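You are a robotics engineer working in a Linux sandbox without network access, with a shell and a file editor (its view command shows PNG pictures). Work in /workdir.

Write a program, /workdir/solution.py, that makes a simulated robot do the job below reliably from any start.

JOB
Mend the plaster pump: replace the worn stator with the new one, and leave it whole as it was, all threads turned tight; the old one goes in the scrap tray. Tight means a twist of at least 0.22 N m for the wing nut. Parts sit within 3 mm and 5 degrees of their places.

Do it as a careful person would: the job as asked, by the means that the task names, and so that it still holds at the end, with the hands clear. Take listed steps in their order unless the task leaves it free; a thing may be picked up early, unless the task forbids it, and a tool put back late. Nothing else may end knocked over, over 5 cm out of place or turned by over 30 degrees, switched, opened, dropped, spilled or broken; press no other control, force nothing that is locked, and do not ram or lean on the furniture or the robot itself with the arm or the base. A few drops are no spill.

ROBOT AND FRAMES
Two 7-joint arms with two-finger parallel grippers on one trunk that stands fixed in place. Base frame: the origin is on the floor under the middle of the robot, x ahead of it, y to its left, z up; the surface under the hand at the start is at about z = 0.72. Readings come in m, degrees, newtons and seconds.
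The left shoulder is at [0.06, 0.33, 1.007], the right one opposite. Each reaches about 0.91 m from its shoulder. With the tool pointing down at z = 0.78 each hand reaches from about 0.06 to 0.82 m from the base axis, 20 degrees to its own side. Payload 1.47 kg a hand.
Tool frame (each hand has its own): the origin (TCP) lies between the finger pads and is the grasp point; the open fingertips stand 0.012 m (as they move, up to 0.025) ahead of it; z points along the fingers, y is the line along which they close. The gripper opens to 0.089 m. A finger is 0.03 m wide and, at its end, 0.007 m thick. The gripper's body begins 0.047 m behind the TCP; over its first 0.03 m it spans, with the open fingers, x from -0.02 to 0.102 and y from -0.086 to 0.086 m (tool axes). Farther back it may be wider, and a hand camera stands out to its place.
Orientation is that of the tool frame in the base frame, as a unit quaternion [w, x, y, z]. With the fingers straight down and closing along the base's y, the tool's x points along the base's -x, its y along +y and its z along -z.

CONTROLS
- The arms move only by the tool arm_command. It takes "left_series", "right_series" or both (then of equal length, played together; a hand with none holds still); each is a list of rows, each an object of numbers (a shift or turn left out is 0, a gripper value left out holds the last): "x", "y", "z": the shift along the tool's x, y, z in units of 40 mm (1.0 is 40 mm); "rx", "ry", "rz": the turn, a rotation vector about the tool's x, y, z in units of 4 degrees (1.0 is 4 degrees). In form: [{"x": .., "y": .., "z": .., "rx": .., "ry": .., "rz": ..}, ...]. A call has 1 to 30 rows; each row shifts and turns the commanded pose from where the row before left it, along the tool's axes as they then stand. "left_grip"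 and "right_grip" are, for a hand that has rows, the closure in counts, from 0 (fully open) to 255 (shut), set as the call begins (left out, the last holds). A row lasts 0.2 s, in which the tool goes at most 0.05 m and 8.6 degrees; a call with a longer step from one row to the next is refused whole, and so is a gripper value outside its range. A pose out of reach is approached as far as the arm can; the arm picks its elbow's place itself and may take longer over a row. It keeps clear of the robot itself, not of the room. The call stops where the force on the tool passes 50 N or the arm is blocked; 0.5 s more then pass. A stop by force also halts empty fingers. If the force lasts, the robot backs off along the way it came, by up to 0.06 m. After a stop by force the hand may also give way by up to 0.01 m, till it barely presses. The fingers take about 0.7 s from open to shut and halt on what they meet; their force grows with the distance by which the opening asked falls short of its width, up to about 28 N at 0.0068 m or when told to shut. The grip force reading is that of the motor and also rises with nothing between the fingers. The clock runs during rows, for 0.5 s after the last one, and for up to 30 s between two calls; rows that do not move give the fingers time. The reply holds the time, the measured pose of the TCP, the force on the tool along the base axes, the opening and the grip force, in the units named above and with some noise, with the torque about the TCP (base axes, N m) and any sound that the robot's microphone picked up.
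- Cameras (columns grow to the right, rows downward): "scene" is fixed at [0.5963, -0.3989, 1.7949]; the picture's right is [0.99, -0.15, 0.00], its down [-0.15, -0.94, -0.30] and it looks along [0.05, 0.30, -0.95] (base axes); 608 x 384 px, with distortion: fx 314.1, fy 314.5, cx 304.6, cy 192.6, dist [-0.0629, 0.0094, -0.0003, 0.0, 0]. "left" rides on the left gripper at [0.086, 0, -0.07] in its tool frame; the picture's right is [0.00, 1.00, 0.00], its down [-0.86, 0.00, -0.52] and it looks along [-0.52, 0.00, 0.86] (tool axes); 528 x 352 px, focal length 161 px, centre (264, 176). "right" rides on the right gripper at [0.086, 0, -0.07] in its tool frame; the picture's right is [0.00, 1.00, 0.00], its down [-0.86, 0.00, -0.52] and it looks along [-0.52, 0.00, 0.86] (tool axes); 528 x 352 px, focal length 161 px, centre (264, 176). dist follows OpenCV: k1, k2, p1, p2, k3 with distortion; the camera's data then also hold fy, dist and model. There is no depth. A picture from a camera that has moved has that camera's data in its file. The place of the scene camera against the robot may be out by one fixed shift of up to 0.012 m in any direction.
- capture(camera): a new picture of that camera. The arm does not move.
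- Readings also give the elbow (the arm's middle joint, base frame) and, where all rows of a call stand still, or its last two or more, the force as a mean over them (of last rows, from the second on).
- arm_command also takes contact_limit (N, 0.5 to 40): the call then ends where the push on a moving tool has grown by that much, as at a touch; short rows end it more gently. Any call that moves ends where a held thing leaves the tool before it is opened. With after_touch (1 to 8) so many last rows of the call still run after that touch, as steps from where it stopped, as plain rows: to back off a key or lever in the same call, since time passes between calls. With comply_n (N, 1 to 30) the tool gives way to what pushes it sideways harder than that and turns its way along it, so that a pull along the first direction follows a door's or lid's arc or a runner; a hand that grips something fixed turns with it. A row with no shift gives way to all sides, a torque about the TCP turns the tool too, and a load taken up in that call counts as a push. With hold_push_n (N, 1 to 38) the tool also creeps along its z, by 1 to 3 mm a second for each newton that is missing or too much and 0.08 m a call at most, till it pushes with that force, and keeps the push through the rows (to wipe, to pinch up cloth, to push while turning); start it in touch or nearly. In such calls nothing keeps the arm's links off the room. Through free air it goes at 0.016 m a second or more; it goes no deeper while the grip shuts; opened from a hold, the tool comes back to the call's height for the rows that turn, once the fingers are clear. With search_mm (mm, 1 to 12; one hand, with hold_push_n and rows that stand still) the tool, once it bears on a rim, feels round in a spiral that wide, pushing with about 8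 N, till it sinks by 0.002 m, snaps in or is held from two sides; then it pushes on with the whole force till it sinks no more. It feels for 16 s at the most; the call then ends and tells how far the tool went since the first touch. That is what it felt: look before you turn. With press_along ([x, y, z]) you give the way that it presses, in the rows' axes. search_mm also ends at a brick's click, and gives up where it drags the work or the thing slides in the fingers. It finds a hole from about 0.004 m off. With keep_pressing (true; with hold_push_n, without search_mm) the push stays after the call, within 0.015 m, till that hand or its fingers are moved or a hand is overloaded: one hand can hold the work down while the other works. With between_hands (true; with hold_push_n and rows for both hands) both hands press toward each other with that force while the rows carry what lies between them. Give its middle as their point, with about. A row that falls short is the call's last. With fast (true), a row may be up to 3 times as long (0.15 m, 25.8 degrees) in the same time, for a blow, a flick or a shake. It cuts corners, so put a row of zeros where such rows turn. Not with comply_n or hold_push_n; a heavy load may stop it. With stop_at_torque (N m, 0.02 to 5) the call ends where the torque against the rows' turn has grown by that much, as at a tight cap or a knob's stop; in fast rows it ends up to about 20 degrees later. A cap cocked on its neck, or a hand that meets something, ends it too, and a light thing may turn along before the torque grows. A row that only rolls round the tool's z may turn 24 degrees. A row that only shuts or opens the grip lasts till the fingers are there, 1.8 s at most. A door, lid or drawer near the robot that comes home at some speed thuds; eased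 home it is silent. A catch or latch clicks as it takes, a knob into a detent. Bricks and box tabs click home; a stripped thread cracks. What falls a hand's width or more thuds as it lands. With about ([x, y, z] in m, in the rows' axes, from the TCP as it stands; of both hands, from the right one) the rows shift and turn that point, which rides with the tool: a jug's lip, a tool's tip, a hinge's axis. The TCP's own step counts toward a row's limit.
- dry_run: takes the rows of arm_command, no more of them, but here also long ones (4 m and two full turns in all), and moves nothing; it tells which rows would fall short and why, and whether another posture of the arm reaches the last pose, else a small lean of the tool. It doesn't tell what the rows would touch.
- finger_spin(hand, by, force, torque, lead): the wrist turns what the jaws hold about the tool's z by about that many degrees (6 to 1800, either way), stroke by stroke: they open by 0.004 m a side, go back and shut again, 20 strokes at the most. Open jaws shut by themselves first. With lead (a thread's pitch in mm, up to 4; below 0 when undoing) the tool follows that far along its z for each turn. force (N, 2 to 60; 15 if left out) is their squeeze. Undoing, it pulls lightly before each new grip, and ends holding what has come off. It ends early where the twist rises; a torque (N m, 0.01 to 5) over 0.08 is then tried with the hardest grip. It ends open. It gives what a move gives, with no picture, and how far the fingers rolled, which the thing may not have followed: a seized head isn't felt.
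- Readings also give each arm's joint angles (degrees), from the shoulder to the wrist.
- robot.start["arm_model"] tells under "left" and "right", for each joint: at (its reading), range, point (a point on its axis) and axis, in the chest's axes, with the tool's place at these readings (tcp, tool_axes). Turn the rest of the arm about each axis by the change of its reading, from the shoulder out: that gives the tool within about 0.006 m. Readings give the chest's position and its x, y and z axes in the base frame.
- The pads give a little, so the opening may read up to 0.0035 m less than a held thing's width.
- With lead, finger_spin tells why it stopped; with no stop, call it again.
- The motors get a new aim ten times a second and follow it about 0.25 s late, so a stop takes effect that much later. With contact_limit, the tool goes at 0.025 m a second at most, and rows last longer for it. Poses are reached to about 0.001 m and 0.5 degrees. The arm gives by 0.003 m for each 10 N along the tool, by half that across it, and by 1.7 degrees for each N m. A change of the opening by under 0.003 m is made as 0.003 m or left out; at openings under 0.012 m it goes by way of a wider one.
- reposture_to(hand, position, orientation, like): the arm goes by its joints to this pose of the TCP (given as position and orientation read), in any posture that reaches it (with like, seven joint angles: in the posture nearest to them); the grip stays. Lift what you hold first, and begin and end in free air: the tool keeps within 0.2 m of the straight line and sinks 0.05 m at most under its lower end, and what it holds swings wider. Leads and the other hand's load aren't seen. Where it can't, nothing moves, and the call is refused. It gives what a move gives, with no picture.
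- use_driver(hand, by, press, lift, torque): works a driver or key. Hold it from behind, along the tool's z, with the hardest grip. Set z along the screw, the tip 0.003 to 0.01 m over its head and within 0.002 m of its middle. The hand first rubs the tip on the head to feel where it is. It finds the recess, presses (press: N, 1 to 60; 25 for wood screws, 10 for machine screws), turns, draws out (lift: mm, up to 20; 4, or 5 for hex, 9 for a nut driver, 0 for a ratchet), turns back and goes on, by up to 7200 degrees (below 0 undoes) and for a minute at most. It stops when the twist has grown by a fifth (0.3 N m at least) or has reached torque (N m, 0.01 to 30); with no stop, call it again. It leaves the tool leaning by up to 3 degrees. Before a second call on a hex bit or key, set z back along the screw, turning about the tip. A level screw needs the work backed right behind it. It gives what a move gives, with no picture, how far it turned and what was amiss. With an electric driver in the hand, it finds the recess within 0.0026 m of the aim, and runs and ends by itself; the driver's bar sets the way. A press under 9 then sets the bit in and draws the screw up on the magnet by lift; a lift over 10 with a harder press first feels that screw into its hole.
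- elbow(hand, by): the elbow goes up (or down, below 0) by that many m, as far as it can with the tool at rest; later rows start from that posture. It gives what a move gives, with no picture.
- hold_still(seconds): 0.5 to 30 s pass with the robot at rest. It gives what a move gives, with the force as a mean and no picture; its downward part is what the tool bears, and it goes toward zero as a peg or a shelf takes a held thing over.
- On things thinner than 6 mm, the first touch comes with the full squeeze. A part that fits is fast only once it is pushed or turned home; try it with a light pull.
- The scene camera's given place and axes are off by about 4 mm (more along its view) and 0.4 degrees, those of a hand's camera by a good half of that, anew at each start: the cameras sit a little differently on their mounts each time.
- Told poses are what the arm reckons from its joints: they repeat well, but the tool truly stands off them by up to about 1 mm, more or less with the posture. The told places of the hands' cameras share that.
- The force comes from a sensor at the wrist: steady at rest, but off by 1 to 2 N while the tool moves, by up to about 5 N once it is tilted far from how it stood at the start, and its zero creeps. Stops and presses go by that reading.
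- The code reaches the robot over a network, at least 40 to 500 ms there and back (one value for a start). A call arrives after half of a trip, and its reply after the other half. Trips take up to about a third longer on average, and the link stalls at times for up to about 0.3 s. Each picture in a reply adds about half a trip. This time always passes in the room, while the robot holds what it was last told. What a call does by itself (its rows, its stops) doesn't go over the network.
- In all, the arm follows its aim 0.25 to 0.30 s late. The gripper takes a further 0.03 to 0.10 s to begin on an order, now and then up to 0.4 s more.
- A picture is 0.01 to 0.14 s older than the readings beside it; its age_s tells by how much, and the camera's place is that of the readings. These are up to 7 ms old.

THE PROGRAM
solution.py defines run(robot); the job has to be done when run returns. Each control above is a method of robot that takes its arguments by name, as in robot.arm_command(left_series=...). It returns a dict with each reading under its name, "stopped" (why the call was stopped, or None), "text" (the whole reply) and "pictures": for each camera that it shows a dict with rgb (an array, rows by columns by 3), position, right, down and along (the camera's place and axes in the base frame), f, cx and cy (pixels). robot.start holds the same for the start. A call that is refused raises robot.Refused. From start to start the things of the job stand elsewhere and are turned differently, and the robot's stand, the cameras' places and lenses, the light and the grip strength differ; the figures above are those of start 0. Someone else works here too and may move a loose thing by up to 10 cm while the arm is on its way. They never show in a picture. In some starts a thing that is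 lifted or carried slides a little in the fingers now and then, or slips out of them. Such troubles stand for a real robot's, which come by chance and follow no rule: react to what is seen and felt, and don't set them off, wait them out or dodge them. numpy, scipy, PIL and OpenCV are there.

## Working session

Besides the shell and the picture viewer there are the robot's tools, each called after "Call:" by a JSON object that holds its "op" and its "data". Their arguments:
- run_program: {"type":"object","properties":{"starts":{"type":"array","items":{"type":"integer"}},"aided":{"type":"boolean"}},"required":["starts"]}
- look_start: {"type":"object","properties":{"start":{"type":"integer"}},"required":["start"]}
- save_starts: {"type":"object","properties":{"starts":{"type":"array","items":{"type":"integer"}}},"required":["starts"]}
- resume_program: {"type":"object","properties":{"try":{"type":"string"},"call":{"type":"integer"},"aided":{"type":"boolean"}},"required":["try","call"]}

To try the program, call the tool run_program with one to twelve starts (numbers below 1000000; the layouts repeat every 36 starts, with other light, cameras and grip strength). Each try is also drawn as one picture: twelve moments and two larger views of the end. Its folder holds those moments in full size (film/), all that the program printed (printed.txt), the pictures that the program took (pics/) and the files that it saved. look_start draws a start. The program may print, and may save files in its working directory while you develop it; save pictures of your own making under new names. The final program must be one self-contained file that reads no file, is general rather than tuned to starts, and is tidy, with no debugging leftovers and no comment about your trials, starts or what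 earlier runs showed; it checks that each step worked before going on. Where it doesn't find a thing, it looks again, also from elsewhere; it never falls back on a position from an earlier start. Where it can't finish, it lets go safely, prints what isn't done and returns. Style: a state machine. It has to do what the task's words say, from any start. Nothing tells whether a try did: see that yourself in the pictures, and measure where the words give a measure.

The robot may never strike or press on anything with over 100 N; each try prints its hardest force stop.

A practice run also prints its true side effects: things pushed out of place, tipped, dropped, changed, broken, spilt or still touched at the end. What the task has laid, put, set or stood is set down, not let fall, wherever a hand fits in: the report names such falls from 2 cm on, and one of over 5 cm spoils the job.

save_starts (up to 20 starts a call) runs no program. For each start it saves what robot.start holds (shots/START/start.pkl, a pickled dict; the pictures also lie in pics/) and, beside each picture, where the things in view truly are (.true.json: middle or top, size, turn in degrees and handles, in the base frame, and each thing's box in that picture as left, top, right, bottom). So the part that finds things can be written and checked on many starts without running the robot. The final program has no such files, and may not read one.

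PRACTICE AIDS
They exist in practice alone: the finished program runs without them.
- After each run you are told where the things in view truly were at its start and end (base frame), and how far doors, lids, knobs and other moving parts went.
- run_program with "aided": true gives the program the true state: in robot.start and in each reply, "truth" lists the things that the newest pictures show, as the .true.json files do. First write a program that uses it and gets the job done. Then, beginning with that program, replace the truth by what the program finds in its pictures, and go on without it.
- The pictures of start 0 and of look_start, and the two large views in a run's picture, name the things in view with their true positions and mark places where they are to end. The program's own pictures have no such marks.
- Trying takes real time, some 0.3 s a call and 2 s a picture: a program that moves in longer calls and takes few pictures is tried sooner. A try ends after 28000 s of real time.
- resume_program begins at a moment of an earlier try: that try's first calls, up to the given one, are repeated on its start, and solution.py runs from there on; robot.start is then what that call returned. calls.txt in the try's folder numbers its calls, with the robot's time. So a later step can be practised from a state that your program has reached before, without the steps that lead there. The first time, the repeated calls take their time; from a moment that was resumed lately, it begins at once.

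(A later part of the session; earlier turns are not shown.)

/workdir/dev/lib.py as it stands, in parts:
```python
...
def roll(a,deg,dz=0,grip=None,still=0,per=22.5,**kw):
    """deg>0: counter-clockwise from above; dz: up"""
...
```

View /tmp/a.png

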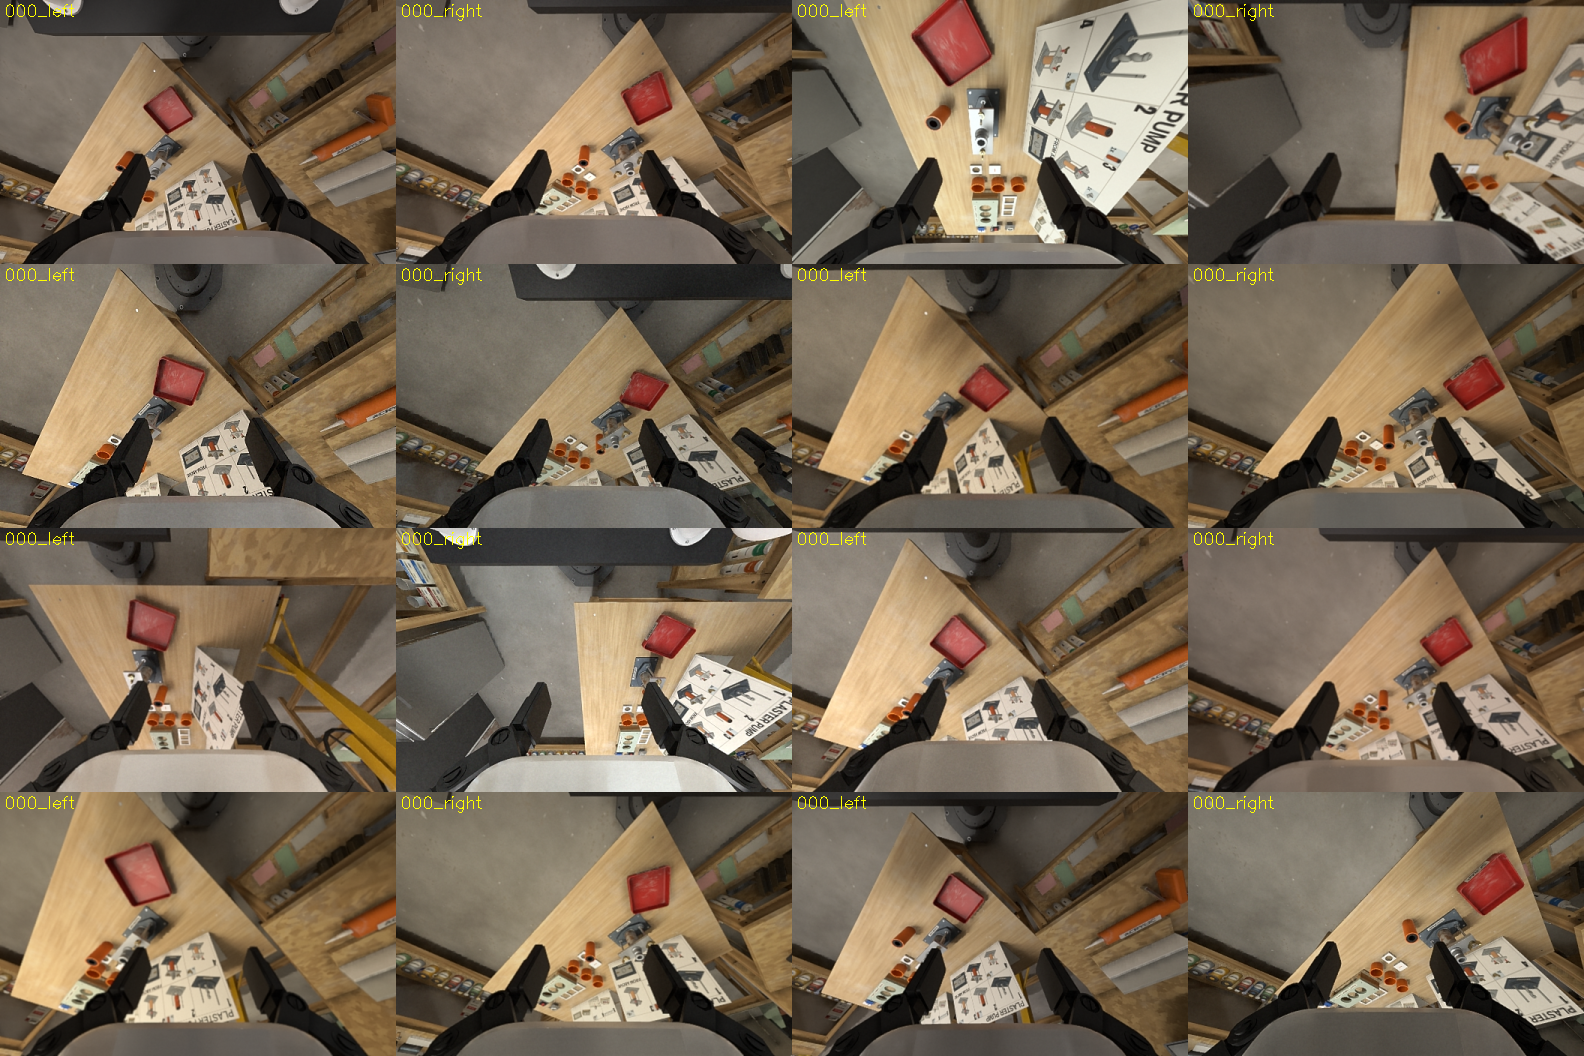

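```bash
mkdir -p /workdir/src; cd /workdir; cat > src/a_base.py <<'E'
"""Mend the plaster pump: swap the worn stator for the new one and close the pump again."""
import itertools
import math

import cv2
import numpy as np
from scipy import ndimage
from scipy.spatial.transform import Rotation

# ---------------------------------------------------------------- sizes (m)

BENCH = 0.72                    # height of the bench top
ROD_X = 0.058                   # tie rods, from the pump's middle
ROD_TOP = BENCH + 0.149
STATOR_R, STATOR_H = 0.025, 0.100
STATOR_SEAT = BENCH + 0.026     # underside of a fitted stator
FLANGE_SEAT = BENCH + 0.122     # underside of the fitted flange's ring
PLATE_TOP, SPOUT_TOP = 0.014, 0.054     # above the flange's underside
PLATE_WIDTH = 0.062
NUT_SEAT = FLANGE_SEAT + PLATE_TOP
WING_THICKNESS = 0.0044
PITCH = 0.00125                 # of the rods' thread
TRAY_FLOOR = BENCH + 0.004

UP = np.array([0.0, 0.0, 1.0])


# ---------------------------------------------------------------- geometry

def turn(axis, degrees):
    """Rotation matrix about a coordinate axis ('x', 'y' or 'z')."""
    return Rotation.from_euler(axis, degrees, degrees=True).as_matrix()


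def from_rotvec(vector):
    return cv2.Rodrigues(np.asarray(vector, float))[0]


def wrap(degrees, period=360.0):
    return (degrees + period / 2) % period - period / 2


def bearing(vector):
    return math.degrees(math.atan2(vector[1], vector[0]))


def at_height(point, z):
    return np.array([point[0], point[1], z])


def apart(a, b):
    """Horizontal distance."""
    return math.hypot(a[0] - b[0], a[1] - b[1])


class Pose:
    """A place and an orientation."""

    def __init__(self, p, R=None):
        self.p = np.array(p, float)
        self.R = np.eye(3) if R is None else np.array(R, float)

    @classmethod
    def upright(cls, point, z, yaw=0.0):
        return cls(at_height(point, z), turn('z', yaw))

    def __call__(self, points):
        return np.asarray(points) @ self.R.T + self.p

    def __mul__(self, other):
        return Pose(self(other.p), self.R @ other.R)

    def inverse(self):
        return Pose(-self.R.T @ self.p, self.R.T)

    def shifted(self, shift):
        return Pose(self.p + shift, self.R)

    def lifted(self, height):
        return self.shifted(UP * height)

    @property
    def yaw(self):
        return bearing(self.R[:, 0])

    @property
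    def lean(self):
        """Angle between its z and the vertical, either way up."""
        return math.degrees(math.acos(min(1.0, abs(self.R[2, 2]))))


def tool_pose(point, heading, pitch=0.0):
    """Fingers down, the camera toward `heading`; with pitch the fingers swing that way too."""
    return Pose(point, turn('z', heading) @ turn('x', 180) @ turn('y', pitch))


E
cat > src/b_view.py <<'E'
# ---------------------------------------------------------------- pictures

HAND_CAMERA = Pose([0.086, 0.0, -0.07], np.array([[0, 1, 0], [-0.857, 0, -0.516], [-0.516, 0, 0.857]]).T)


def fingertip(opening):
    """How far the fingertips stand ahead of the TCP."""
    return float(np.interp(opening, [0.03, 0.05, 0.062, 0.089], [0.0246, 0.0226, 0.0204, 0.012]))


class View:
    """A picture with its camera, its colour classes and its edges."""

    def __init__(self, picture, opening=None, mount=None):
        self.rgb = np.asarray(picture['rgb'], np.float32)
        self.size = np.array(self.rgb.shape[1::-1])
        self.focal = np.array([picture['f'], picture.get('fy') or picture['f']], float)
        self.centre = np.array([picture['cx'], picture['cy']], float)
        self.dist = picture.get('dist')
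        self.told = Pose(picture['position'], np.array([picture[k] for k in ('right', 'down', 'along')], float).T)
        self.remount(np.zeros(6) if mount is None else mount)
        self.usable = np.ones(self.rgb.shape[:2], np.uint8)
        if opening is not None:
            self._mask_gripper(opening)
        self._classify()
        self._tensors = {}

    def remount(self, mount):
        """Correct the told camera place by a shift and a turn in the camera's own axes."""
        self.camera = self.told * Pose(mount[:3], from_rotvec(mount[3:]))

    def _pixels(self, local):
        depth = np.maximum(local[..., 2:], 1e-3)
        xy = local[..., :2] / depth
        if self.dist is not None:
            k1, k2, p1, p2, k3 = self.dist[:5]
            x, y = xy[..., 0], xy[..., 1]
            r2 = np.minimum(x * x + y * y, 3.0)
            radial = 1 + r2 * (k1 + r2 * (k2 + r2 * k3))
            xy = np.stack([x * radial + 2 * p1 * x * y + p2 * (r2 + 2 * x * x),
                           y * radial + 2 * p2 * x * y + p1 * (r2 + 2 * y * y)], -1)
        return xy * self.focal + self.centre

    def project(self, points):
        return self._pixels((np.asarray(points) - self.camera.p) @ self.camera.R)

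    def on_plane(self, pixels, z):
        """Where the rays through these pixels meet the level plane at height z."""
        pixels = np.asarray(pixels, float).reshape(-1, 2)
        xy = (pixels - self.centre) / self.focal
        if self.dist is not None:
            xy = cv2.undistortPoints(xy[:, None], np.eye(3), np.asarray(self.dist, float))[:, 0]
        rays = np.c_[xy, np.ones(len(xy))] @ self.camera.R.T
        return self.camera.p + rays * ((z - self.camera.p[2]) / np.minimum(rays[:, 2:], -1e-3))

    def read(self, image, pixels):
        """The image's values at the nearest pixels."""
        index = np.clip(np.rint(pixels), 0, self.size - 1).astype(np.intp)
        return image[index[..., 1], index[..., 0]]

    def sees(self, pixels):
        inside = np.all((pixels >= 2) & (pixels <= self.size - 3), axis=-1)
        return inside & (self.read(self.usable, pixels) > 0)

    def _mask_gripper(self, opening):
        half, tip = opening / 2, fingertip(opening) + 0.005
        for side in (-1, 1):
            corners = [(x, side * y, z) for x in (-0.02, 0.021)
                       for y, z in ((half - 0.004, tip), (half + 0.012, tip), (half - 0.004, -0.045),
                                    (half + 0.05, -0.025), (half + 0.06, -0.045))]
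            outline = self._pixels(HAND_CAMERA.inverse()(corners)).astype(np.int32)
            cv2.fillConvexPoly(self.usable, cv2.convexHull(outline), 0)
        self.usable[int(self.centre[1] + 0.66 * self.focal[1]):] = 0

    def _classify(self):
        """Colour classes, judged against the wood of the bench so that a colour cast drops out."""
        logs = np.log(cv2.GaussianBlur(self.rgb, (0, 0), 0.7) + 6)
        features = np.dstack([logs[..., 0] - logs[..., 1], logs[..., 1] - logs[..., 2], logs[..., 1]])
        grid = np.stack(np.meshgrid(np.arange(0.3, 1.0, 0.01), np.arange(-0.7, 0.7, 0.01), BENCH), -1)
        pixels = self.project(grid.reshape(-1, 3))
        found = self.read(features, pixels[self.sees(pixels)])
        found = found[(abs(found[:, 0] - 0.21) < 0.19) & (abs(found[:, 1] - 0.38) < 0.2) & (found[:, 2] > 4.3)]
        wood = np.median(found, axis=0) if len(found) > 30 else np.array([0.19, 0.34, 5.1])
        redder, yellower, lighter = np.moveaxis(features - wood, -1, 0)
        self.wood = (abs(redder) < 0.13) & (abs(yellower) < 0.17) & (lighter > -1.6)
        self.grey = (redder < -0.05) & (yellower < -0.19)
        self.slate = self.grey & (redder < -0.17) & (yellower < -0.3) & (lighter < -0.1)
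        self.orange = (redder > 0.2) & (yellower > 0.12)
        self.red = (redder > 0.35) & (yellower < -0.1)
        self.black = (lighter < -0.85) & (redder < 0.1) & (yellower < -0.1)
        self.features = features - wood

    def tensor(self, blur):
        """Structure tensor (xx, xy, yy) of the colours' relative change per pixel."""
        if blur not in self._tensors:
            logs = np.log(cv2.GaussianBlur(self.rgb, (0, 0), 0.6) + 12)
            dx, dy = cv2.Sobel(logs, -1, 1, 0) / 8, cv2.Sobel(logs, -1, 0, 1) / 8
            tensor = np.dstack([(dx * dx).sum(-1), (dx * dy).sum(-1), (dy * dy).sum(-1)])
            tensor /= (tensor[..., 0] + tensor[..., 2] + 0.09 ** 2)[..., None]
            self._tensors[blur] = cv2.GaussianBlur(tensor, (0, 0), blur)
        return self._tensors[blur]


E
cat > dev/cat.py <<'E'
import glob,sys
def source(): return ''.join(open(f).read() for f in sorted(glob.glob('/workdir/src/*.py')))
def load():
    import types
    open('/tmp/sol.py','w').write(source()); sys.path.insert(0,'/tmp'); import sol; return sol
E
cat > dev/t_class.py <<'E'
import sys; sys.path.insert(0,'/workdir/dev')
import cat,pickle,cv2,numpy as np
S=cat.load()
def vis(v):
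    o=(v.rgb[:,:,::-1]*0.25).astype(np.uint8)
    for m,c in ((v.wood,(60,120,150)),(v.grey,(170,170,170)),(v.slate,(200,100,30)),(v.black,(120,0,120)),(v.orange,(0,165,255)),(v.red,(0,0,255))): o[m]=c
    o[v.usable==0]=(v.rgb[:,:,::-1][v.usable==0]*0.6+[0,60,0]).clip(0,255)
    return o
def grid(ims,cols,sc=1):
    h=max(i.shape[0] for i in ims); w=max(i.shape[1] for i in ims)
    ims=[cv2.copyMakeBorder(i,0,h-i.shape[0],0,w-i.shape[1],0) for i in ims]
    while len(ims)%cols: ims.append(ims[0]*0)
    return cv2.resize(np.vstack([np.hstack(ims[i:i+cols]) for i in range(0,len(ims),cols)]),None,fx=sc,fy=sc,interpolation=cv2.INTER_AREA)
def pk(f,op=0.0888,mount=None):
    r=pickle.load(open(f,'rb')); v=S.View(list(r['pictures'].values())[0],op,mount); v.truth=r.get('truth'); return v
if __name__=='__main__':
    ims=[]
    for i in (0,4,6,7,11,2):
        s=pickle.load(open(f'shots/{i}/start.pkl','rb')); ims.append(vis(S.View(s['pictures']['scene'])))
    for f in ('015_start1/s2','015_start1/c0','015_start2/s0','015_start2/c1','015_start6/c2','015_start23/c0','011_start0/v2','011_start0/v3'): ims.append(vis(pk(f'runs/{f}.pkl')))
    ims.append(vis(pk('runs/010_start0/v1b.pkl',0.051)))
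    cv2.imwrite('/tmp/a.png',grid(ims,3,0.9))
E
python3 dev/t_class.py
```

```text
(no output)
```

View /tmp/a.png

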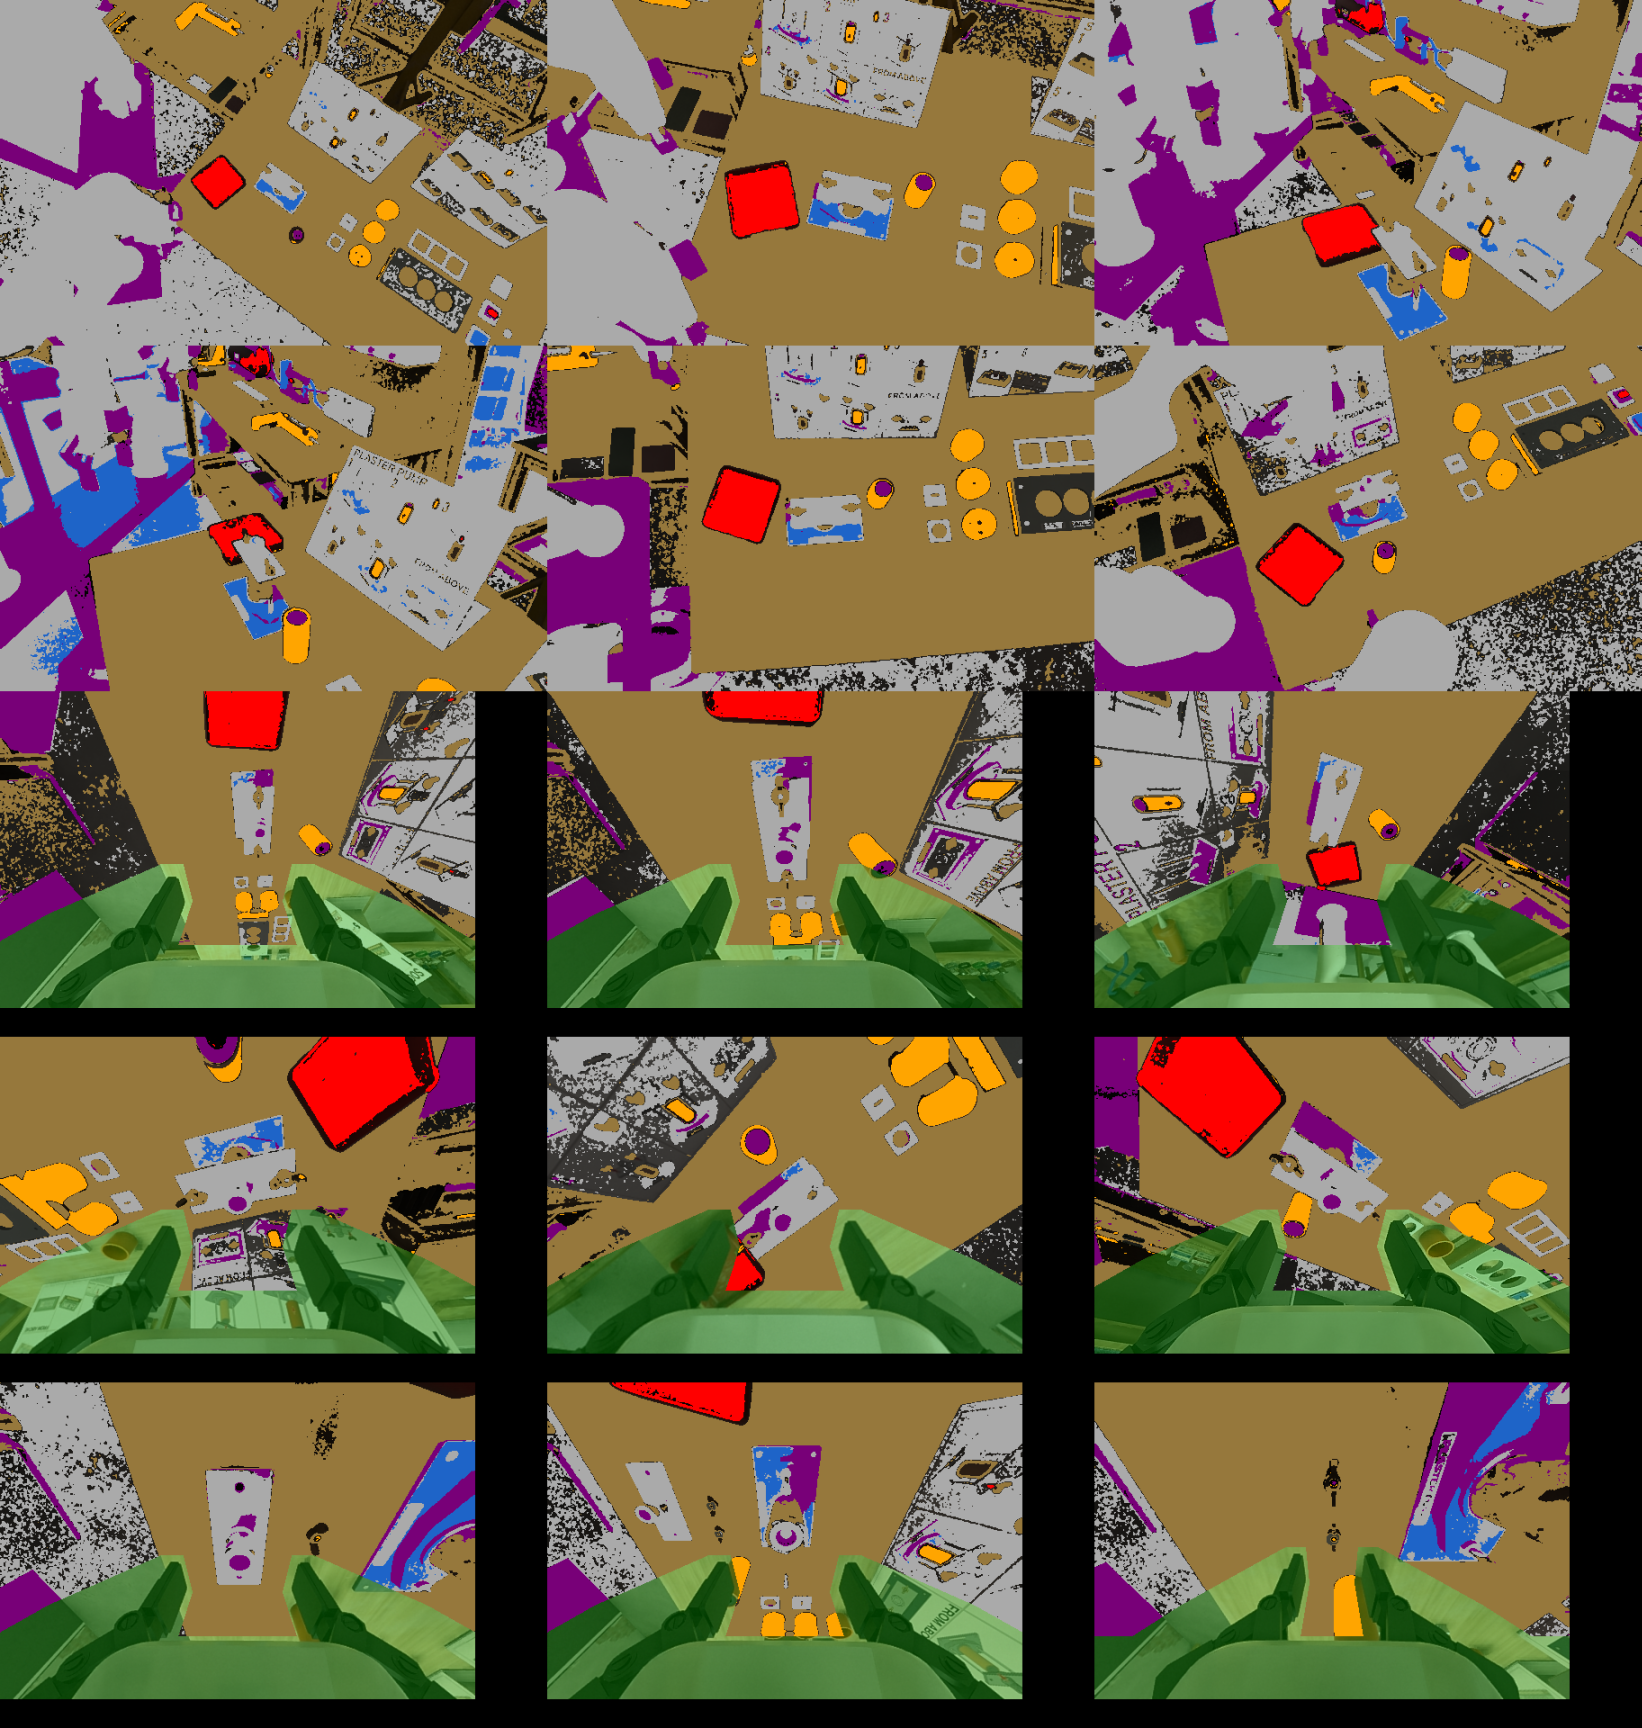

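```bash
cd /workdir; cat > src/c_shape.py <<'E'
# ---------------------------------------------------------------- shapes

def circle(radius, x=0.0, corners=20):
    angles = np.arange(corners) * 2 * np.pi / corners
    return np.c_[x + radius * np.cos(angles), radius * np.sin(angles)]


def rectangle(length, width):
    return np.array([(1, 1), (-1, 1), (-1, -1), (1, -1)]) * (length / 2, width / 2)


class Prism:
    """A convex outline drawn out from `low` to `high`; `faint` ones hide things but show no edges."""

    def __init__(self, outline, low, high, pose=None, faint=False):
        pose = pose or Pose((0, 0, 0))
        self.outline, self.low, self.high, self.pose, self.faint = outline, low, high, pose, faint
        count = len(outline)
        bottom, top = (pose(np.c_[outline, np.full(count, z)]) for z in (low, high))
        along = np.roll(bottom, -1, 0) - bottom
        up = pose.R[:, 2]
        sides = np.cross(along, up)
        sides /= np.linalg.norm(sides, axis=1, keepdims=True)
        self.corners = np.r_[bottom, top]
        self.normals = np.r_[sides, [up, -up]]
        self.offsets = np.r_[(sides * bottom).sum(1), up @ top[0], -up @ bottom[0]]
        rounded = count > 8
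        self.lines = []     # (from, to, the two faces' normals, shows only as an outline)
        for i in range(count):
            j = (i + 1) % count
            self.lines += [(top[i], top[j], up, sides[i], False), (bottom[i], bottom[j], -up, sides[i], False),
                           (bottom[j], top[j], sides[i], sides[j], rounded)]

    def placed(self, pose):
        return Prism(self.outline, self.low, self.high, pose * self.pose, self.faint)

    def blocks(self, points, eye):
        """Which of the lines from these points to the eye run through the prism."""
        start = points @ self.normals.T - self.offsets + 0.0002
        rate = (eye - points) @ self.normals.T
        with np.errstate(divide='ignore', invalid='ignore'):
            cut = -start / rate
        enter = np.where(rate < 0, cut, 0).max(1)
        leave = np.where(rate >= 0, cut, 1).min(1)
        return enter < leave

    def distance(self, points):
        """Roughly how far points lie outside (below 0: inside)."""
        return (points @ self.normals.T - self.offsets).max(-1)


class Shape:
    """Prisms, and rings (radius, x, z, facing) drawn on their level faces, as sampled edges."""

    def __init__(self, prisms, rings=(), spacing=0.003):
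        self.prisms, self.rings = prisms, list(rings)
        lines = [line for prism in prisms if not prism.faint for line in prism.lines]
        for radius, x, z, facing in rings:
            ring = np.c_[circle(radius, x), np.full(20, z)]
            lines += [(a, b, UP * facing, UP * facing, False) for a, b in zip(ring, np.roll(ring, -1, 0))]
        samples = []
        for a, b, first, second, outline_only in lines:
            length = np.linalg.norm(b - a)
            count = max(1, round(length / spacing))
            samples += [np.r_[a + (b - a) * (k + 0.5) / count, (b - a) / length, first, second, outline_only]
                        for k in range(count)]
        samples = np.array(samples)
        self.points, self.tangents, self.first, self.second = np.split(samples[:, :12], 4, axis=1)
        self.outline_only = samples[:, 12] > 0
        self.corners = np.concatenate([prism.corners for prism in prisms])

    def placed(self, pose):
        return [prism.placed(pose) for prism in self.prisms]

    def edges(self, pose, view, hiders=()):
        """The edge samples that the view should show: their indices, pixels and image normals."""
        eye = pose.inverse()(view.camera.p)
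        sight = eye - self.points
        first, second = (sight * self.first).sum(1) > 0, (sight * self.second).sum(1) > 0
        index = np.flatnonzero((first ^ second) | (first & second & ~self.outline_only))
        for prism in self.prisms:
            index = index[~prism.blocks(self.points[index], eye)]
        for prism in hiders:
            index = index[~prism.blocks(pose(self.points[index]), view.camera.p)]
        pixels = view.project(pose(self.points[index]))
        along = view.project(pose(self.points[index] + 0.001 * self.tangents[index])) - pixels
        length = np.linalg.norm(along, axis=1, keepdims=True)
        keep = view.sees(pixels) & (length[:, 0] > 0.35 * np.median(length) if len(index) else False)
        return index[keep], pixels[keep], (along[keep] / length[keep])[:, ::-1] * (1, -1)

    def silhouette(self, pose, view):
        mask = np.zeros(view.usable.shape, np.uint8)
        for prism in self.prisms:
            pixels = np.clip(view.project(pose(prism.corners)), -2000, 2000)
            cv2.fillConvexPoly(mask, cv2.convexHull(np.rint(pixels).astype(np.int32)), 1)
        return mask


WING = np.array([(0.005, 0.003), (0.011, 0.003), (0.0195, 0.012), (0.0195, 0.019), (0.0165, 0.023),
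                 (0.012, 0.0215), (0.005, 0.012)])
NUT = Shape([Prism(circle(0.0084), 0, 0.013)]
            + [Prism(WING, -WING_THICKNESS / 2, WING_THICKNESS / 2, Pose((0, 0, 0), turn('z', yaw) @ turn('x', 90)))
               for yaw in (0, 180)],
            rings=[(0.004, 0, 0.013, 1), (0.004, 0, 0, -1)], spacing=0.0015)
FLANGE = Shape([Prism(rectangle(0.146, PLATE_WIDTH), 0.004, PLATE_TOP),
                Prism(circle(0.016), PLATE_TOP, SPOUT_TOP),
                Prism(circle(0.029), 0, 0.004, faint=True)],
               rings=[(0.010, 0, SPOUT_TOP, 1), (0.0045, ROD_X, PLATE_TOP, 1), (0.0045, -ROD_X, PLATE_TOP, 1)])
STATOR = Shape([Prism(circle(STATOR_R, corners=24), 0, STATOR_H)],
               rings=[(0.0215, 0, STATOR_H, 1), (0.0215, 0, 0, -1)])
TRAY = Shape([Prism(rectangle(0.15, 0.16), 0, 0.035)], spacing=0.005)
FRAME = Shape([Prism(rectangle(0.186, 0.108), 0, 0.008),
               Prism(rectangle(0.14, 0.05), 0.008, 0.026, faint=True),
               Prism(circle(0.011), 0.026, 0.115, faint=True)]
              + [Prism(circle(0.004, x, 10), 0.026, ROD_TOP - BENCH, faint=True) for x in (-ROD_X, ROD_X)])
PUMP = Shape(FRAME.prisms + FLANGE.placed(Pose(UP * (FLANGE_SEAT - BENCH)))
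             + [Prism(circle(STATOR_R), 0.026, 0.122, faint=True)]
             + [Prism(rectangle(0.041, 0.017), 0, 0.023, Pose((x, 0, NUT_SEAT - BENCH)), faint=True)
                for x in (-ROD_X, ROD_X)],
             rings=[(0.010, 0, FLANGE_SEAT - BENCH + SPOUT_TOP, 1)])


# ---------------------------------------------------------------- fitting shapes to pictures

LEVEL = (0, 1, 5)               # a pose's freedoms: shifts along and turns about x, y, z
FREE = (0, 1, 2, 3, 4, 5)


def edge_response(view, pixels, normals, blur):
    """From -1 to 1: how well the picture's edges at these pixels run across the normals."""
    xx, xy, yy = np.moveaxis(view.read(view.tensor(blur), pixels), -1, 0)
    nx, ny = normals[..., 0], normals[..., 1]
    return ((xx - yy) * (nx * nx - ny * ny) + 4 * xy * nx * ny) * view.sees(pixels)


def sweep(shape, poses, views, reach, step, hiders=(), blur=1.5):
    """Slide each pose about in the level; returns (score, pose) of each at its best, best first."""
    line = np.arange(-round(reach / step), round(reach / step) + 1) * step
    shifts = np.array([(x, y, 0.0) for x in line for y in line])
    results = []
    for pose in poses:
        total, count = np.zeros(len(shifts)), 1
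        for view in views:
            index, _, normals = shape.edges(pose, view, hiders)
            thin = slice(None, None, max(1, len(index) // 90))
            points = pose(shape.points[index[thin]])
            total += edge_response(view, view.project(points + shifts[:, None]), normals[thin], blur).sum(1)
            count += len(points)
        best = int(np.argmax(total))
        results.append((total[best] / max(count, 40), pose.shifted(shifts[best])))
    return sorted(results, key=lambda result: -result[0])


def find_edges(view, pixels, normals, reach):
    """Offsets along the normals to the nearest strong edges, and their contrasts."""
    steps = np.arange(-reach - 1, reach + 1.01, 0.25)
    tangents = normals[:, ::-1] * (1, -1)
    profile = 0
    for aside in (-0.7, 0.0, 0.7):
        spots = (pixels + aside * tangents)[:, None] + steps[:, None] * normals[:, None]
        profile = profile + cv2.remap(view.rgb, spots.astype(np.float32), None, cv2.INTER_LINEAR) / 3
    slope = np.linalg.norm(ndimage.gaussian_filter1d(profile, 2.0, axis=1, order=1), axis=-1) * 4
    slope /= profile.mean((1, 2))[:, None] + 15
    inner = slope[:, 1:-1]
    peak = (inner >= slope[:, :-2]) & (inner > slope[:, 2:]) & (abs(steps[1:-1]) <= reach)
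    merit = np.where(peak, np.minimum(inner, 0.5) * np.exp(-0.5 * (steps[1:-1] / reach) ** 2), 0)
    rows, best = np.arange(len(pixels)), merit.argmax(1) + 1
    before, at, after = (slope[rows, best + k] for k in (-1, 0, 1))
    fine = np.clip(0.5 * (before - after) / np.minimum(before - 2 * at + after, -1e-9), -1, 1)
    return steps[best] + 0.25 * fine, np.where(merit.max(1) > 0, at, 0)


def nudged(pose, change):
    return Pose(pose.p + change[:3], from_rotvec(change[3:]) @ pose.R)


def refine(shape, pose, views, freedoms=LEVEL, hiders=(), mount=None, reaches=(4, 3, 2.5, 2, 1.5, 1.5)):
    """Pull the shape's edges onto the pictures' edges; returns the pose and the share that lie on one.

    With `mount` (changed in place) the hand camera's seat on the gripper is fitted along with it."""
    count = len(freedoms) + (0 if mount is None else 6)
    matched = 0.0
    for reach in reaches:
        normal, gradient = np.eye(count) * 1e3, np.zeros(count)
        normal[:len(freedoms), :len(freedoms)] *= np.diag([30 if k < 3 else 0.03 for k in freedoms])
        hits = []
        for view in views:
            index, pixels, normals = shape.edges(pose, view, hiders)
            if len(index) < 5:
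                continue
            offsets, contrast = find_edges(view, pixels, normals, reach)
            hits.append((contrast > 0.06) & (abs(offsets) < 1.0))
            weights = np.minimum(contrast / 0.2, 1) ** 2 / (1 + (offsets / (0.35 * reach)) ** 2)
            points = shape.points[index]
            moved = [view.project(nudged(pose, 1e-5 * np.eye(6)[k])(points)) for k in freedoms]
            if mount is not None:
                for change in 1e-5 * np.eye(6):
                    view.remount(mount + change)
                    moved.append(view.project(pose(points)))
                view.remount(mount)
            jacobian = ((np.array(moved) - pixels) * normals).sum(-1).T / 1e-5
            normal += jacobian.T @ (jacobian * weights[:, None])
            gradient += jacobian.T @ (weights * offsets)
        if not hits:
            return pose, 0.0
        if mount is not None:
            prior = 4.0 / np.array([0.003] * 3 + [0.005] * 3) ** 2
            normal[-6:, -6:] += np.diag(prior)
            gradient[-6:] -= prior * mount
        step = np.linalg.solve(normal, gradient)
        change = np.zeros(6)
        change[list(freedoms)] = step[:len(freedoms)]
        pose = nudged(pose, change)
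        if mount is not None:
            mount += step[-6:]
            for view in views:
                view.remount(mount)
        matched = float(np.concatenate(hits).mean())
    return pose, matched


E
cat > dev/t_fit.py <<'E'
import sys; sys.path.insert(0,'/workdir/dev')
from t_class import *
import time
def draw(v,items,s=4,pad=12,hiders=(),size=400):
    P=np.concatenate([v.project(p(sh.corners)) for sh,p in items]); c=(P.max(0)+P.min(0))/2; h=min(200,(P.max(0)-P.min(0)).max()/2+pad); s=size/(2*h)
    M=np.array([[s,0,size/2-s*c[0]],[0,s,size/2-s*c[1]]]); im=cv2.warpAffine(v.rgb[:,:,::-1].astype(np.uint8),M,(size,size),flags=cv2.INTER_CUBIC)
    for sh,p in items:
        i,px,n=sh.edges(p,v,hiders)
        if len(i)==0: continue
        o,ct=S.find_edges(v,px,n,1.5)
        for q,oo,cc in zip(px,o,ct): cv2.circle(im,tuple(np.rint((q*s+M[:,2])*8).astype(int)),8,(0,255,0) if cc>0.06 and abs(oo)<1 else (0,0,255),-1,cv2.LINE_AA,3)
    return im
TR={1:(0.65761,-0.21213,-45),2:(0.515,0.465,0),6:(0.69296,-0.24749,-45),23:(0.665,0.365,0)}
if __name__=='__main__':
    ims=[]
    for st,t in TR.items():
        for names in (['s0','s1','s2'],['c0','c1','c2'],['c0','c1'],['s0','s1','s2','c0','c1','c2']):
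            V=[pk(f'runs/015_start{st}/{n}.pkl') for n in names]; t0=time.time()
            sc,p=S.sweep(S.PUMP,[S.Pose.upright((t[0]+0.008,t[1]-0.011),0.72,t[2]+d) for d in (-10,-6,-2,2,6,10)],V,0.02,0.003)[0]
            m=np.zeros(6); p,q=S.refine(S.PUMP,p,V,mount=m,reaches=(6,5,4,3,2.5,2,1.5,1.5))
            print(st,names,'%.2f %.2f'%(sc,q),np.round((p.p[:2]-t[:2])*1e3,2),'%.2f'%(p.yaw-t[2]),np.round(m[:3]*1e3,1),np.round(np.degrees(m[3:]),2),'%.1fs'%(time.time()-t0))
        ims+=[draw(V[k],[(S.PUMP,p)]) for k in (1,3,4,5)]
    cv2.imwrite('/tmp/a.png',grid(ims,4))
E
python3 dev/t_fit.py
```

```text
1 ['s0', 's1', 's2'] 0.40 0.91 [-0.04  0.57] -0.03 [ 0.4 -3.1 -1.5] [-0.4   0.13  0.07] 0.2s
1 ['c0', 'c1', 'c2'] 0.38 0.91 [0.74 0.35] 0.16 [ 0.8 -2.4 -2.8] [-0.43  0.07 -0.11] 0.2s
1 ['c0', 'c1'] 0.39 0.87 [0.6  0.27] 0.13 [ 1.2 -2.1 -2.6] [-0.29 -0.09 -0.07] 0.1s
1 ['s0', 's1', 's2', 'c0', 'c1', 'c2'] 0.39 0.91 [0.53 0.41] 0.07 [ 0.6 -2.6 -3.3] [-0.46  0.11 -0.06] 0.4s
2 ['s0', 's1', 's2'] 0.40 0.88 [-0.22 -1.14] 0.05 [ 0.8 -4.1  5.3] [-0.39  0.1   0.05] 0.2s
2 ['c0', 'c1', 'c2'] 0.37 0.91 [-0.01 -1.2 ] 0.24 [ 0.2 -3.6  6.1] [-0.4   0.17 -0.1 ] 0.2s
2 ['c0', 'c1'] 0.37 0.86 [ 0.05 -1.49] 0.08 [ 0.5 -3.5  5.8] [-0.37 -0.04 -0.03] 0.1s
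2 ['s0', 's1', 's2', 'c0', 'c1', 'c2'] 0.38 0.88 [-0.08 -1.18] 0.16 [ 0.  -3.3  6. ] [-0.27  0.25 -0.  ] 0.4s
6 ['s0', 's1', 's2'] 0.41 0.87 [-0.31  2.19] 0.21 [ 0.3 -0.7  1.5] [-0.21 -0.   -0.01] 0.2s
6 ['c0', 'c1', 'c2'] 0.39 0.87 [0.3  1.71] 0.21 [ 0.7 -0.3  1.2] [-0.24 -0.04 -0.18] 0.2s
6 ['c0', 'c1'] 0.38 0.83 [0.27 1.6 ] 0.14 [ 0.9 -0.1  1.4] [-0.16 -0.16 -0.11] 0.1s
6 ['s0', 's1', 's2', 'c0', 'c1', 'c2'] 0.40 0.86 [0.12 1.89] 0.10 [ 0.8 -0.2  0.9] [-0.21 -0.09 -0.03] 0.3s
23 ['s0', 's1', 's2'] 0.40 0.91 [ 0.48 -1.52] -0.20 [ 1.  -2.7  0.6] [-0.5   0.26  0.15] 0.2s
23 ['c0', 'c1', 'c2'] 0.42 0.92 [ 0.88 -1.45] -0.04 [ 0.8 -1.3 -0.3] [-0.51  0.3   0.02] 0.2s
23 ['c0', 'c1'] 0.42 0.91 [ 0.48 -1.5 ] -0.18 [ 1.2 -1.4  0.2] [-0.48  0.18  0.09] 0.1s
23 ['s0', 's1', 's2', 'c0', 'c1', 'c2'] 0.41 0.89 [ 0.76 -1.44] -0.10 [ 0.6 -1.1 -0.4] [-0.38  0.38  0.1 ] 0.4s
```

View /tmp/a.png

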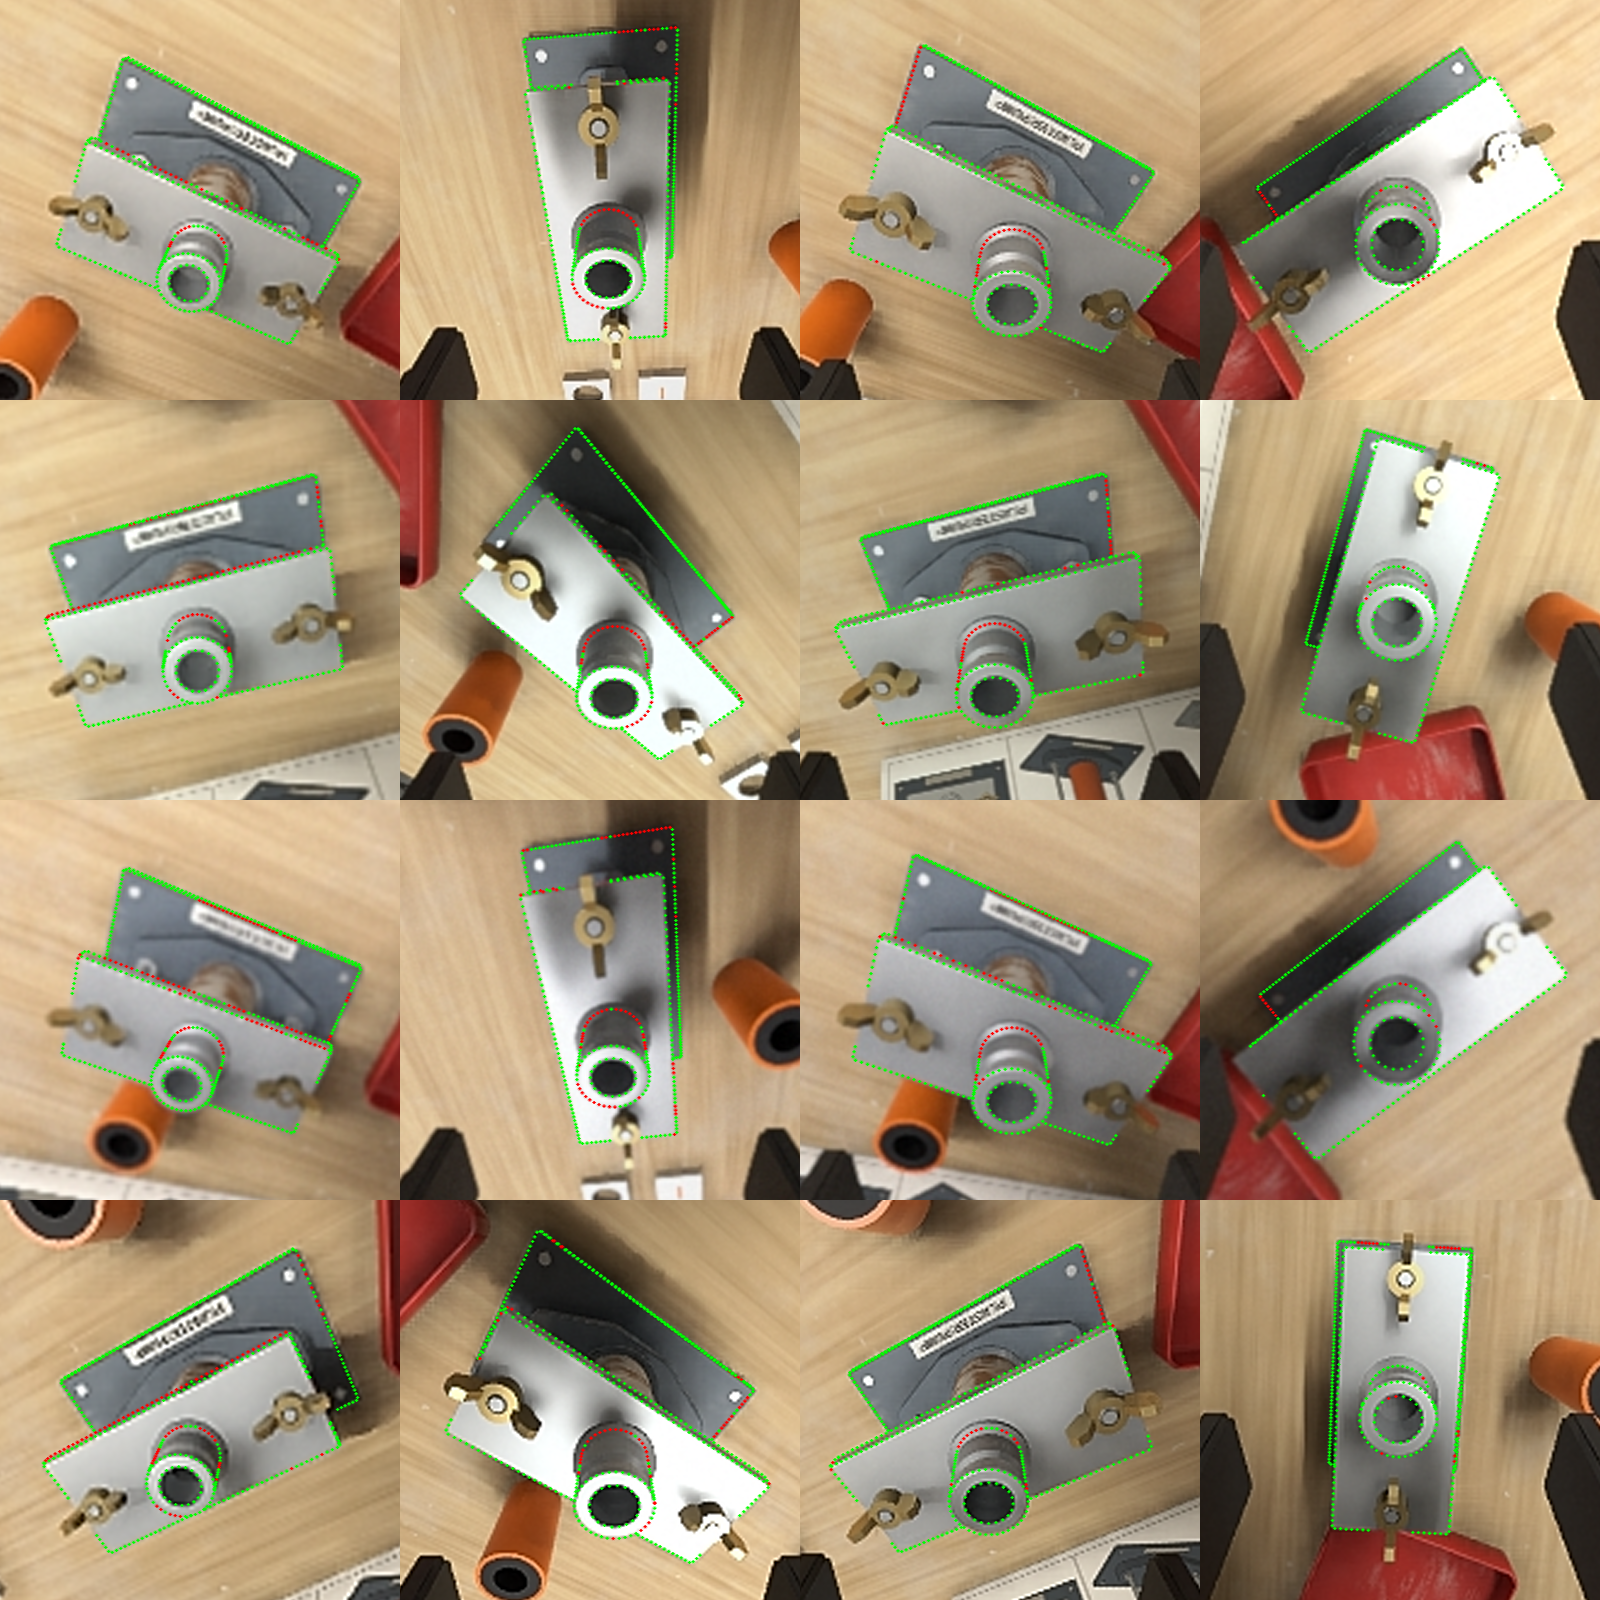

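```bash
cd /workdir; sed -i "s/self.centre = np.array(\[picture\['cx'\], picture\['cy'\]\], float)/self.centre = np.array([picture['cx'], picture['cy']], float) - 0.5/" src/b_view.py; cat > dev/t_dims.py <<'E'
from t_fit import *
from scipy.optimize import minimize
D={st:[pk(f'runs/015_start{st}/{n}.pkl') for n in ['s0','s1','s2','c0','c1','c2']] for st in TR}
D[0]=[pk(f'runs/003_start0/v{n}.pkl') for n in (0,1,2,3,4)]; TR[0]=(0.65761,-0.14142,-45)
def mk(d):
    L,W,T,r1,r2,rc,hc,pt,fl,fw=d
    z=0.122
    return S.Shape([S.Prism(S.rectangle(L,W),0,T),S.Prism(S.rectangle(0.14,0.05),T,0.026,faint=True),S.Prism(S.circle(0.025),0.026,0.122,faint=True),
      S.Prism(S.rectangle(fl,fw),z+pt,z+0.014),S.Prism(S.circle(r1),z+0.044,z+0.054),S.Prism(S.circle(0.015),z+0.014,z+0.044,faint=True),S.Prism(S.circle(rc),z+0.014,z+0.014+hc)]
      +[S.Prism(S.rectangle(0.041, 0.017), 0, 0.023, S.Pose((x, 0, 0.136)), faint=True) for x in (-0.058,0.058)],rings=[(r2,0,z+0.054,1)])
d=np.array([0.186,0.108,0.008,0.016,0.01,0.019,0.003,0.004,0.146,0.062])
P={st:(S.Pose.upright(t,0.72,t[2]),np.zeros(6)) for st,t in TR.items()}
def cost(d):
    sh=mk(d); c=[]
    for st,V in D.items():
        for v in V:
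            i,px,n=sh.edges(P[st][0],v); o,ct=S.find_edges(v,px,n,1.5); c.append(np.where(ct>0.06,np.exp(-o*o/0.5),0))
    return np.concatenate(c).mean()
for it in range(3):
    sh=mk(d)
    for st,V in D.items():
        p,m=P[st]; p,q=S.refine(sh,p,V,mount=m,reaches=(6,5,4,3,2,1.5,1.5) if it==0 else (2,1.5,1.5)); P[st]=(p,m)
        if it==2: print(st,'%.2f'%q,np.round((p.p[:2]-TR[st][:2])*1e3,2),'%.2f'%(p.yaw-TR[st][2]),np.round(m[:3]*1e3,1),np.round(np.degrees(m[3:]),2))
    for k in range(8):
        c=[(cost(d+np.eye(10)[k]*e*(1 if k in(0,1,2,6,7) else 0.3)),e*(1 if k in(0,1,2,6,7) else 0.3)) for e in (-0.002,-0.001,0,0.001,0.002) if d[k]+e>0]; d[k]+=max(c)[1]
    print(np.round(d*1e3,1),max(c)[0])
E
cd dev; cd ..; python3 dev/t_dims.py
```

```text
[188.  109.    9.   15.7  10.3  19.6   3.    5.  146.   62. ] 0.7314483427340454
[189.  110.    8.   15.7  10.3  20.2   1.    5.  146.   62. ] 0.7647898249679034
1 0.93 [0.54 0.49] -0.03 [ 0.4 -2.2 -3.4] [-0.17 -0.02  0.04]
2 0.93 [-0.09 -1.26] 0.07 [ 0.1 -2.7  5.4] [0.05 0.04 0.01]
6 0.87 [0.11 1.97] 0.03 [0.6 0.1 0.6] [ 0.05 -0.22  0.02]
23 0.95 [ 0.87 -1.49] -0.17 [ 0.7 -0.4 -0.8] [-0.04  0.13  0.06]
0 0.92 [-0.01 -0.75] 0.03 [-1.1  2.3 -3.8] [-0.26 -0.34 -0.09]
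[190.  110.    7.   15.7  10.3  20.2   1.    5.  146.   62. ] 0.7859606018636393
```

```bash
cd /workdir; python3 - <<'E'
import re
s=open('src/c_shape.py').read()
s=s.replace("""FLANGE = Shape([Prism(rectangle(0.146, PLATE_WIDTH), 0.004, PLATE_TOP),
                Prism(circle(0.016), PLATE_TOP, SPOUT_TOP),
                Prism(circle(0.029), 0, 0.004, faint=True)],
               rings=[(0.010, 0, SPOUT_TOP, 1),""","""FLANGE = Shape([Prism(rectangle(0.146, PLATE_WIDTH), 0.005, PLATE_TOP),
                Prism(circle(0.020), PLATE_TOP, PLATE_TOP + 0.002),
                Prism(circle(0.015), PLATE_TOP, SPOUT_TOP - 0.01, faint=True),
                Prism(circle(0.016), SPOUT_TOP - 0.01, SPOUT_TOP),
                Prism(circle(0.029), 0, 0.005, faint=True)],
               rings=[(0.0103, 0, SPOUT_TOP, 1),""")
s=s.replace("rectangle(0.186, 0.108), 0, 0.008","rectangle(0.19, 0.11), 0, 0.008").replace("rings=[(0.010, 0, FLANGE_SEAT","rings=[(0.0103, 0, FLANGE_SEAT")
open('src/c_shape.py','w').write(s)
E
cat > dev/truth.py <<'E'
import json,glob,numpy as np
def truth(i):
    T={}
    for f in glob.glob(f'/workdir/shots/{i%36}/pics/*.true.json'):
        for t in json.load(open(f))['things']: T[t['name']]=t
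    return T
E
cat > dev/t_col.py <<'E'
from t_fit import *
from truth import truth
rows=[]
for i in range(36):
    s=pickle.load(open(f'shots/{i}/start.pkl','rb')); f=truth(i)['outlet flange']; P=S.Pose.upright(f['centre'],0.72,f['yaw'])
    for h in ('left','right'):
        v=S.View(s['pictures'][h],0.0888); out=[]
        for xr,yr in (((-0.25,0.2),(-0.29,-0.23)),((-0.25,0.3),(-0.65,-0.47))):
            g=np.stack(np.meshgrid(np.arange(*xr,0.005),np.arange(*yr,0.005),0),-1).reshape(-1,3); px=v.project(P(g)); F=v.read(v.features,px[v.sees(px)])
            d=F[:,0]+F[:,1]
            out.append(np.r_[np.percentile(d,[2,50,98]),np.percentile(F[:,2],[2,50,98])] if len(F)>50 else np.full(6,np.nan))
        rows.append(np.r_[out[0],out[1]])
rows=np.array(rows); np.set_printoptions(precision=2,suppress=True,linewidth=200)
print(np.nanpercentile(rows,[0,10,50,90,100],axis=0))
E
python3 dev/t_col.py
```

```text
[[-0.11 -0.06 -0.02 -0.35 -0.03  0.09 -0.44 -0.34 -0.32 -2.08 -0.62 -0.31]
 [-0.09 -0.04  0.01 -0.21  0.02  0.11 -0.41 -0.32 -0.3  -1.49 -0.53 -0.26]
 [-0.08 -0.02  0.02 -0.03  0.13  0.23 -0.33 -0.3  -0.28 -0.49 -0.18 -0.12]
 [-0.07 -0.01  0.04  0.06  0.2   0.29 -0.3  -0.29 -0.08 -0.19 -0.09 -0.05]
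 [-0.03  0.03  0.07  0.11  0.3   0.35 -0.27 -0.25  0.26 -0.05  0.04  0.08]]
```

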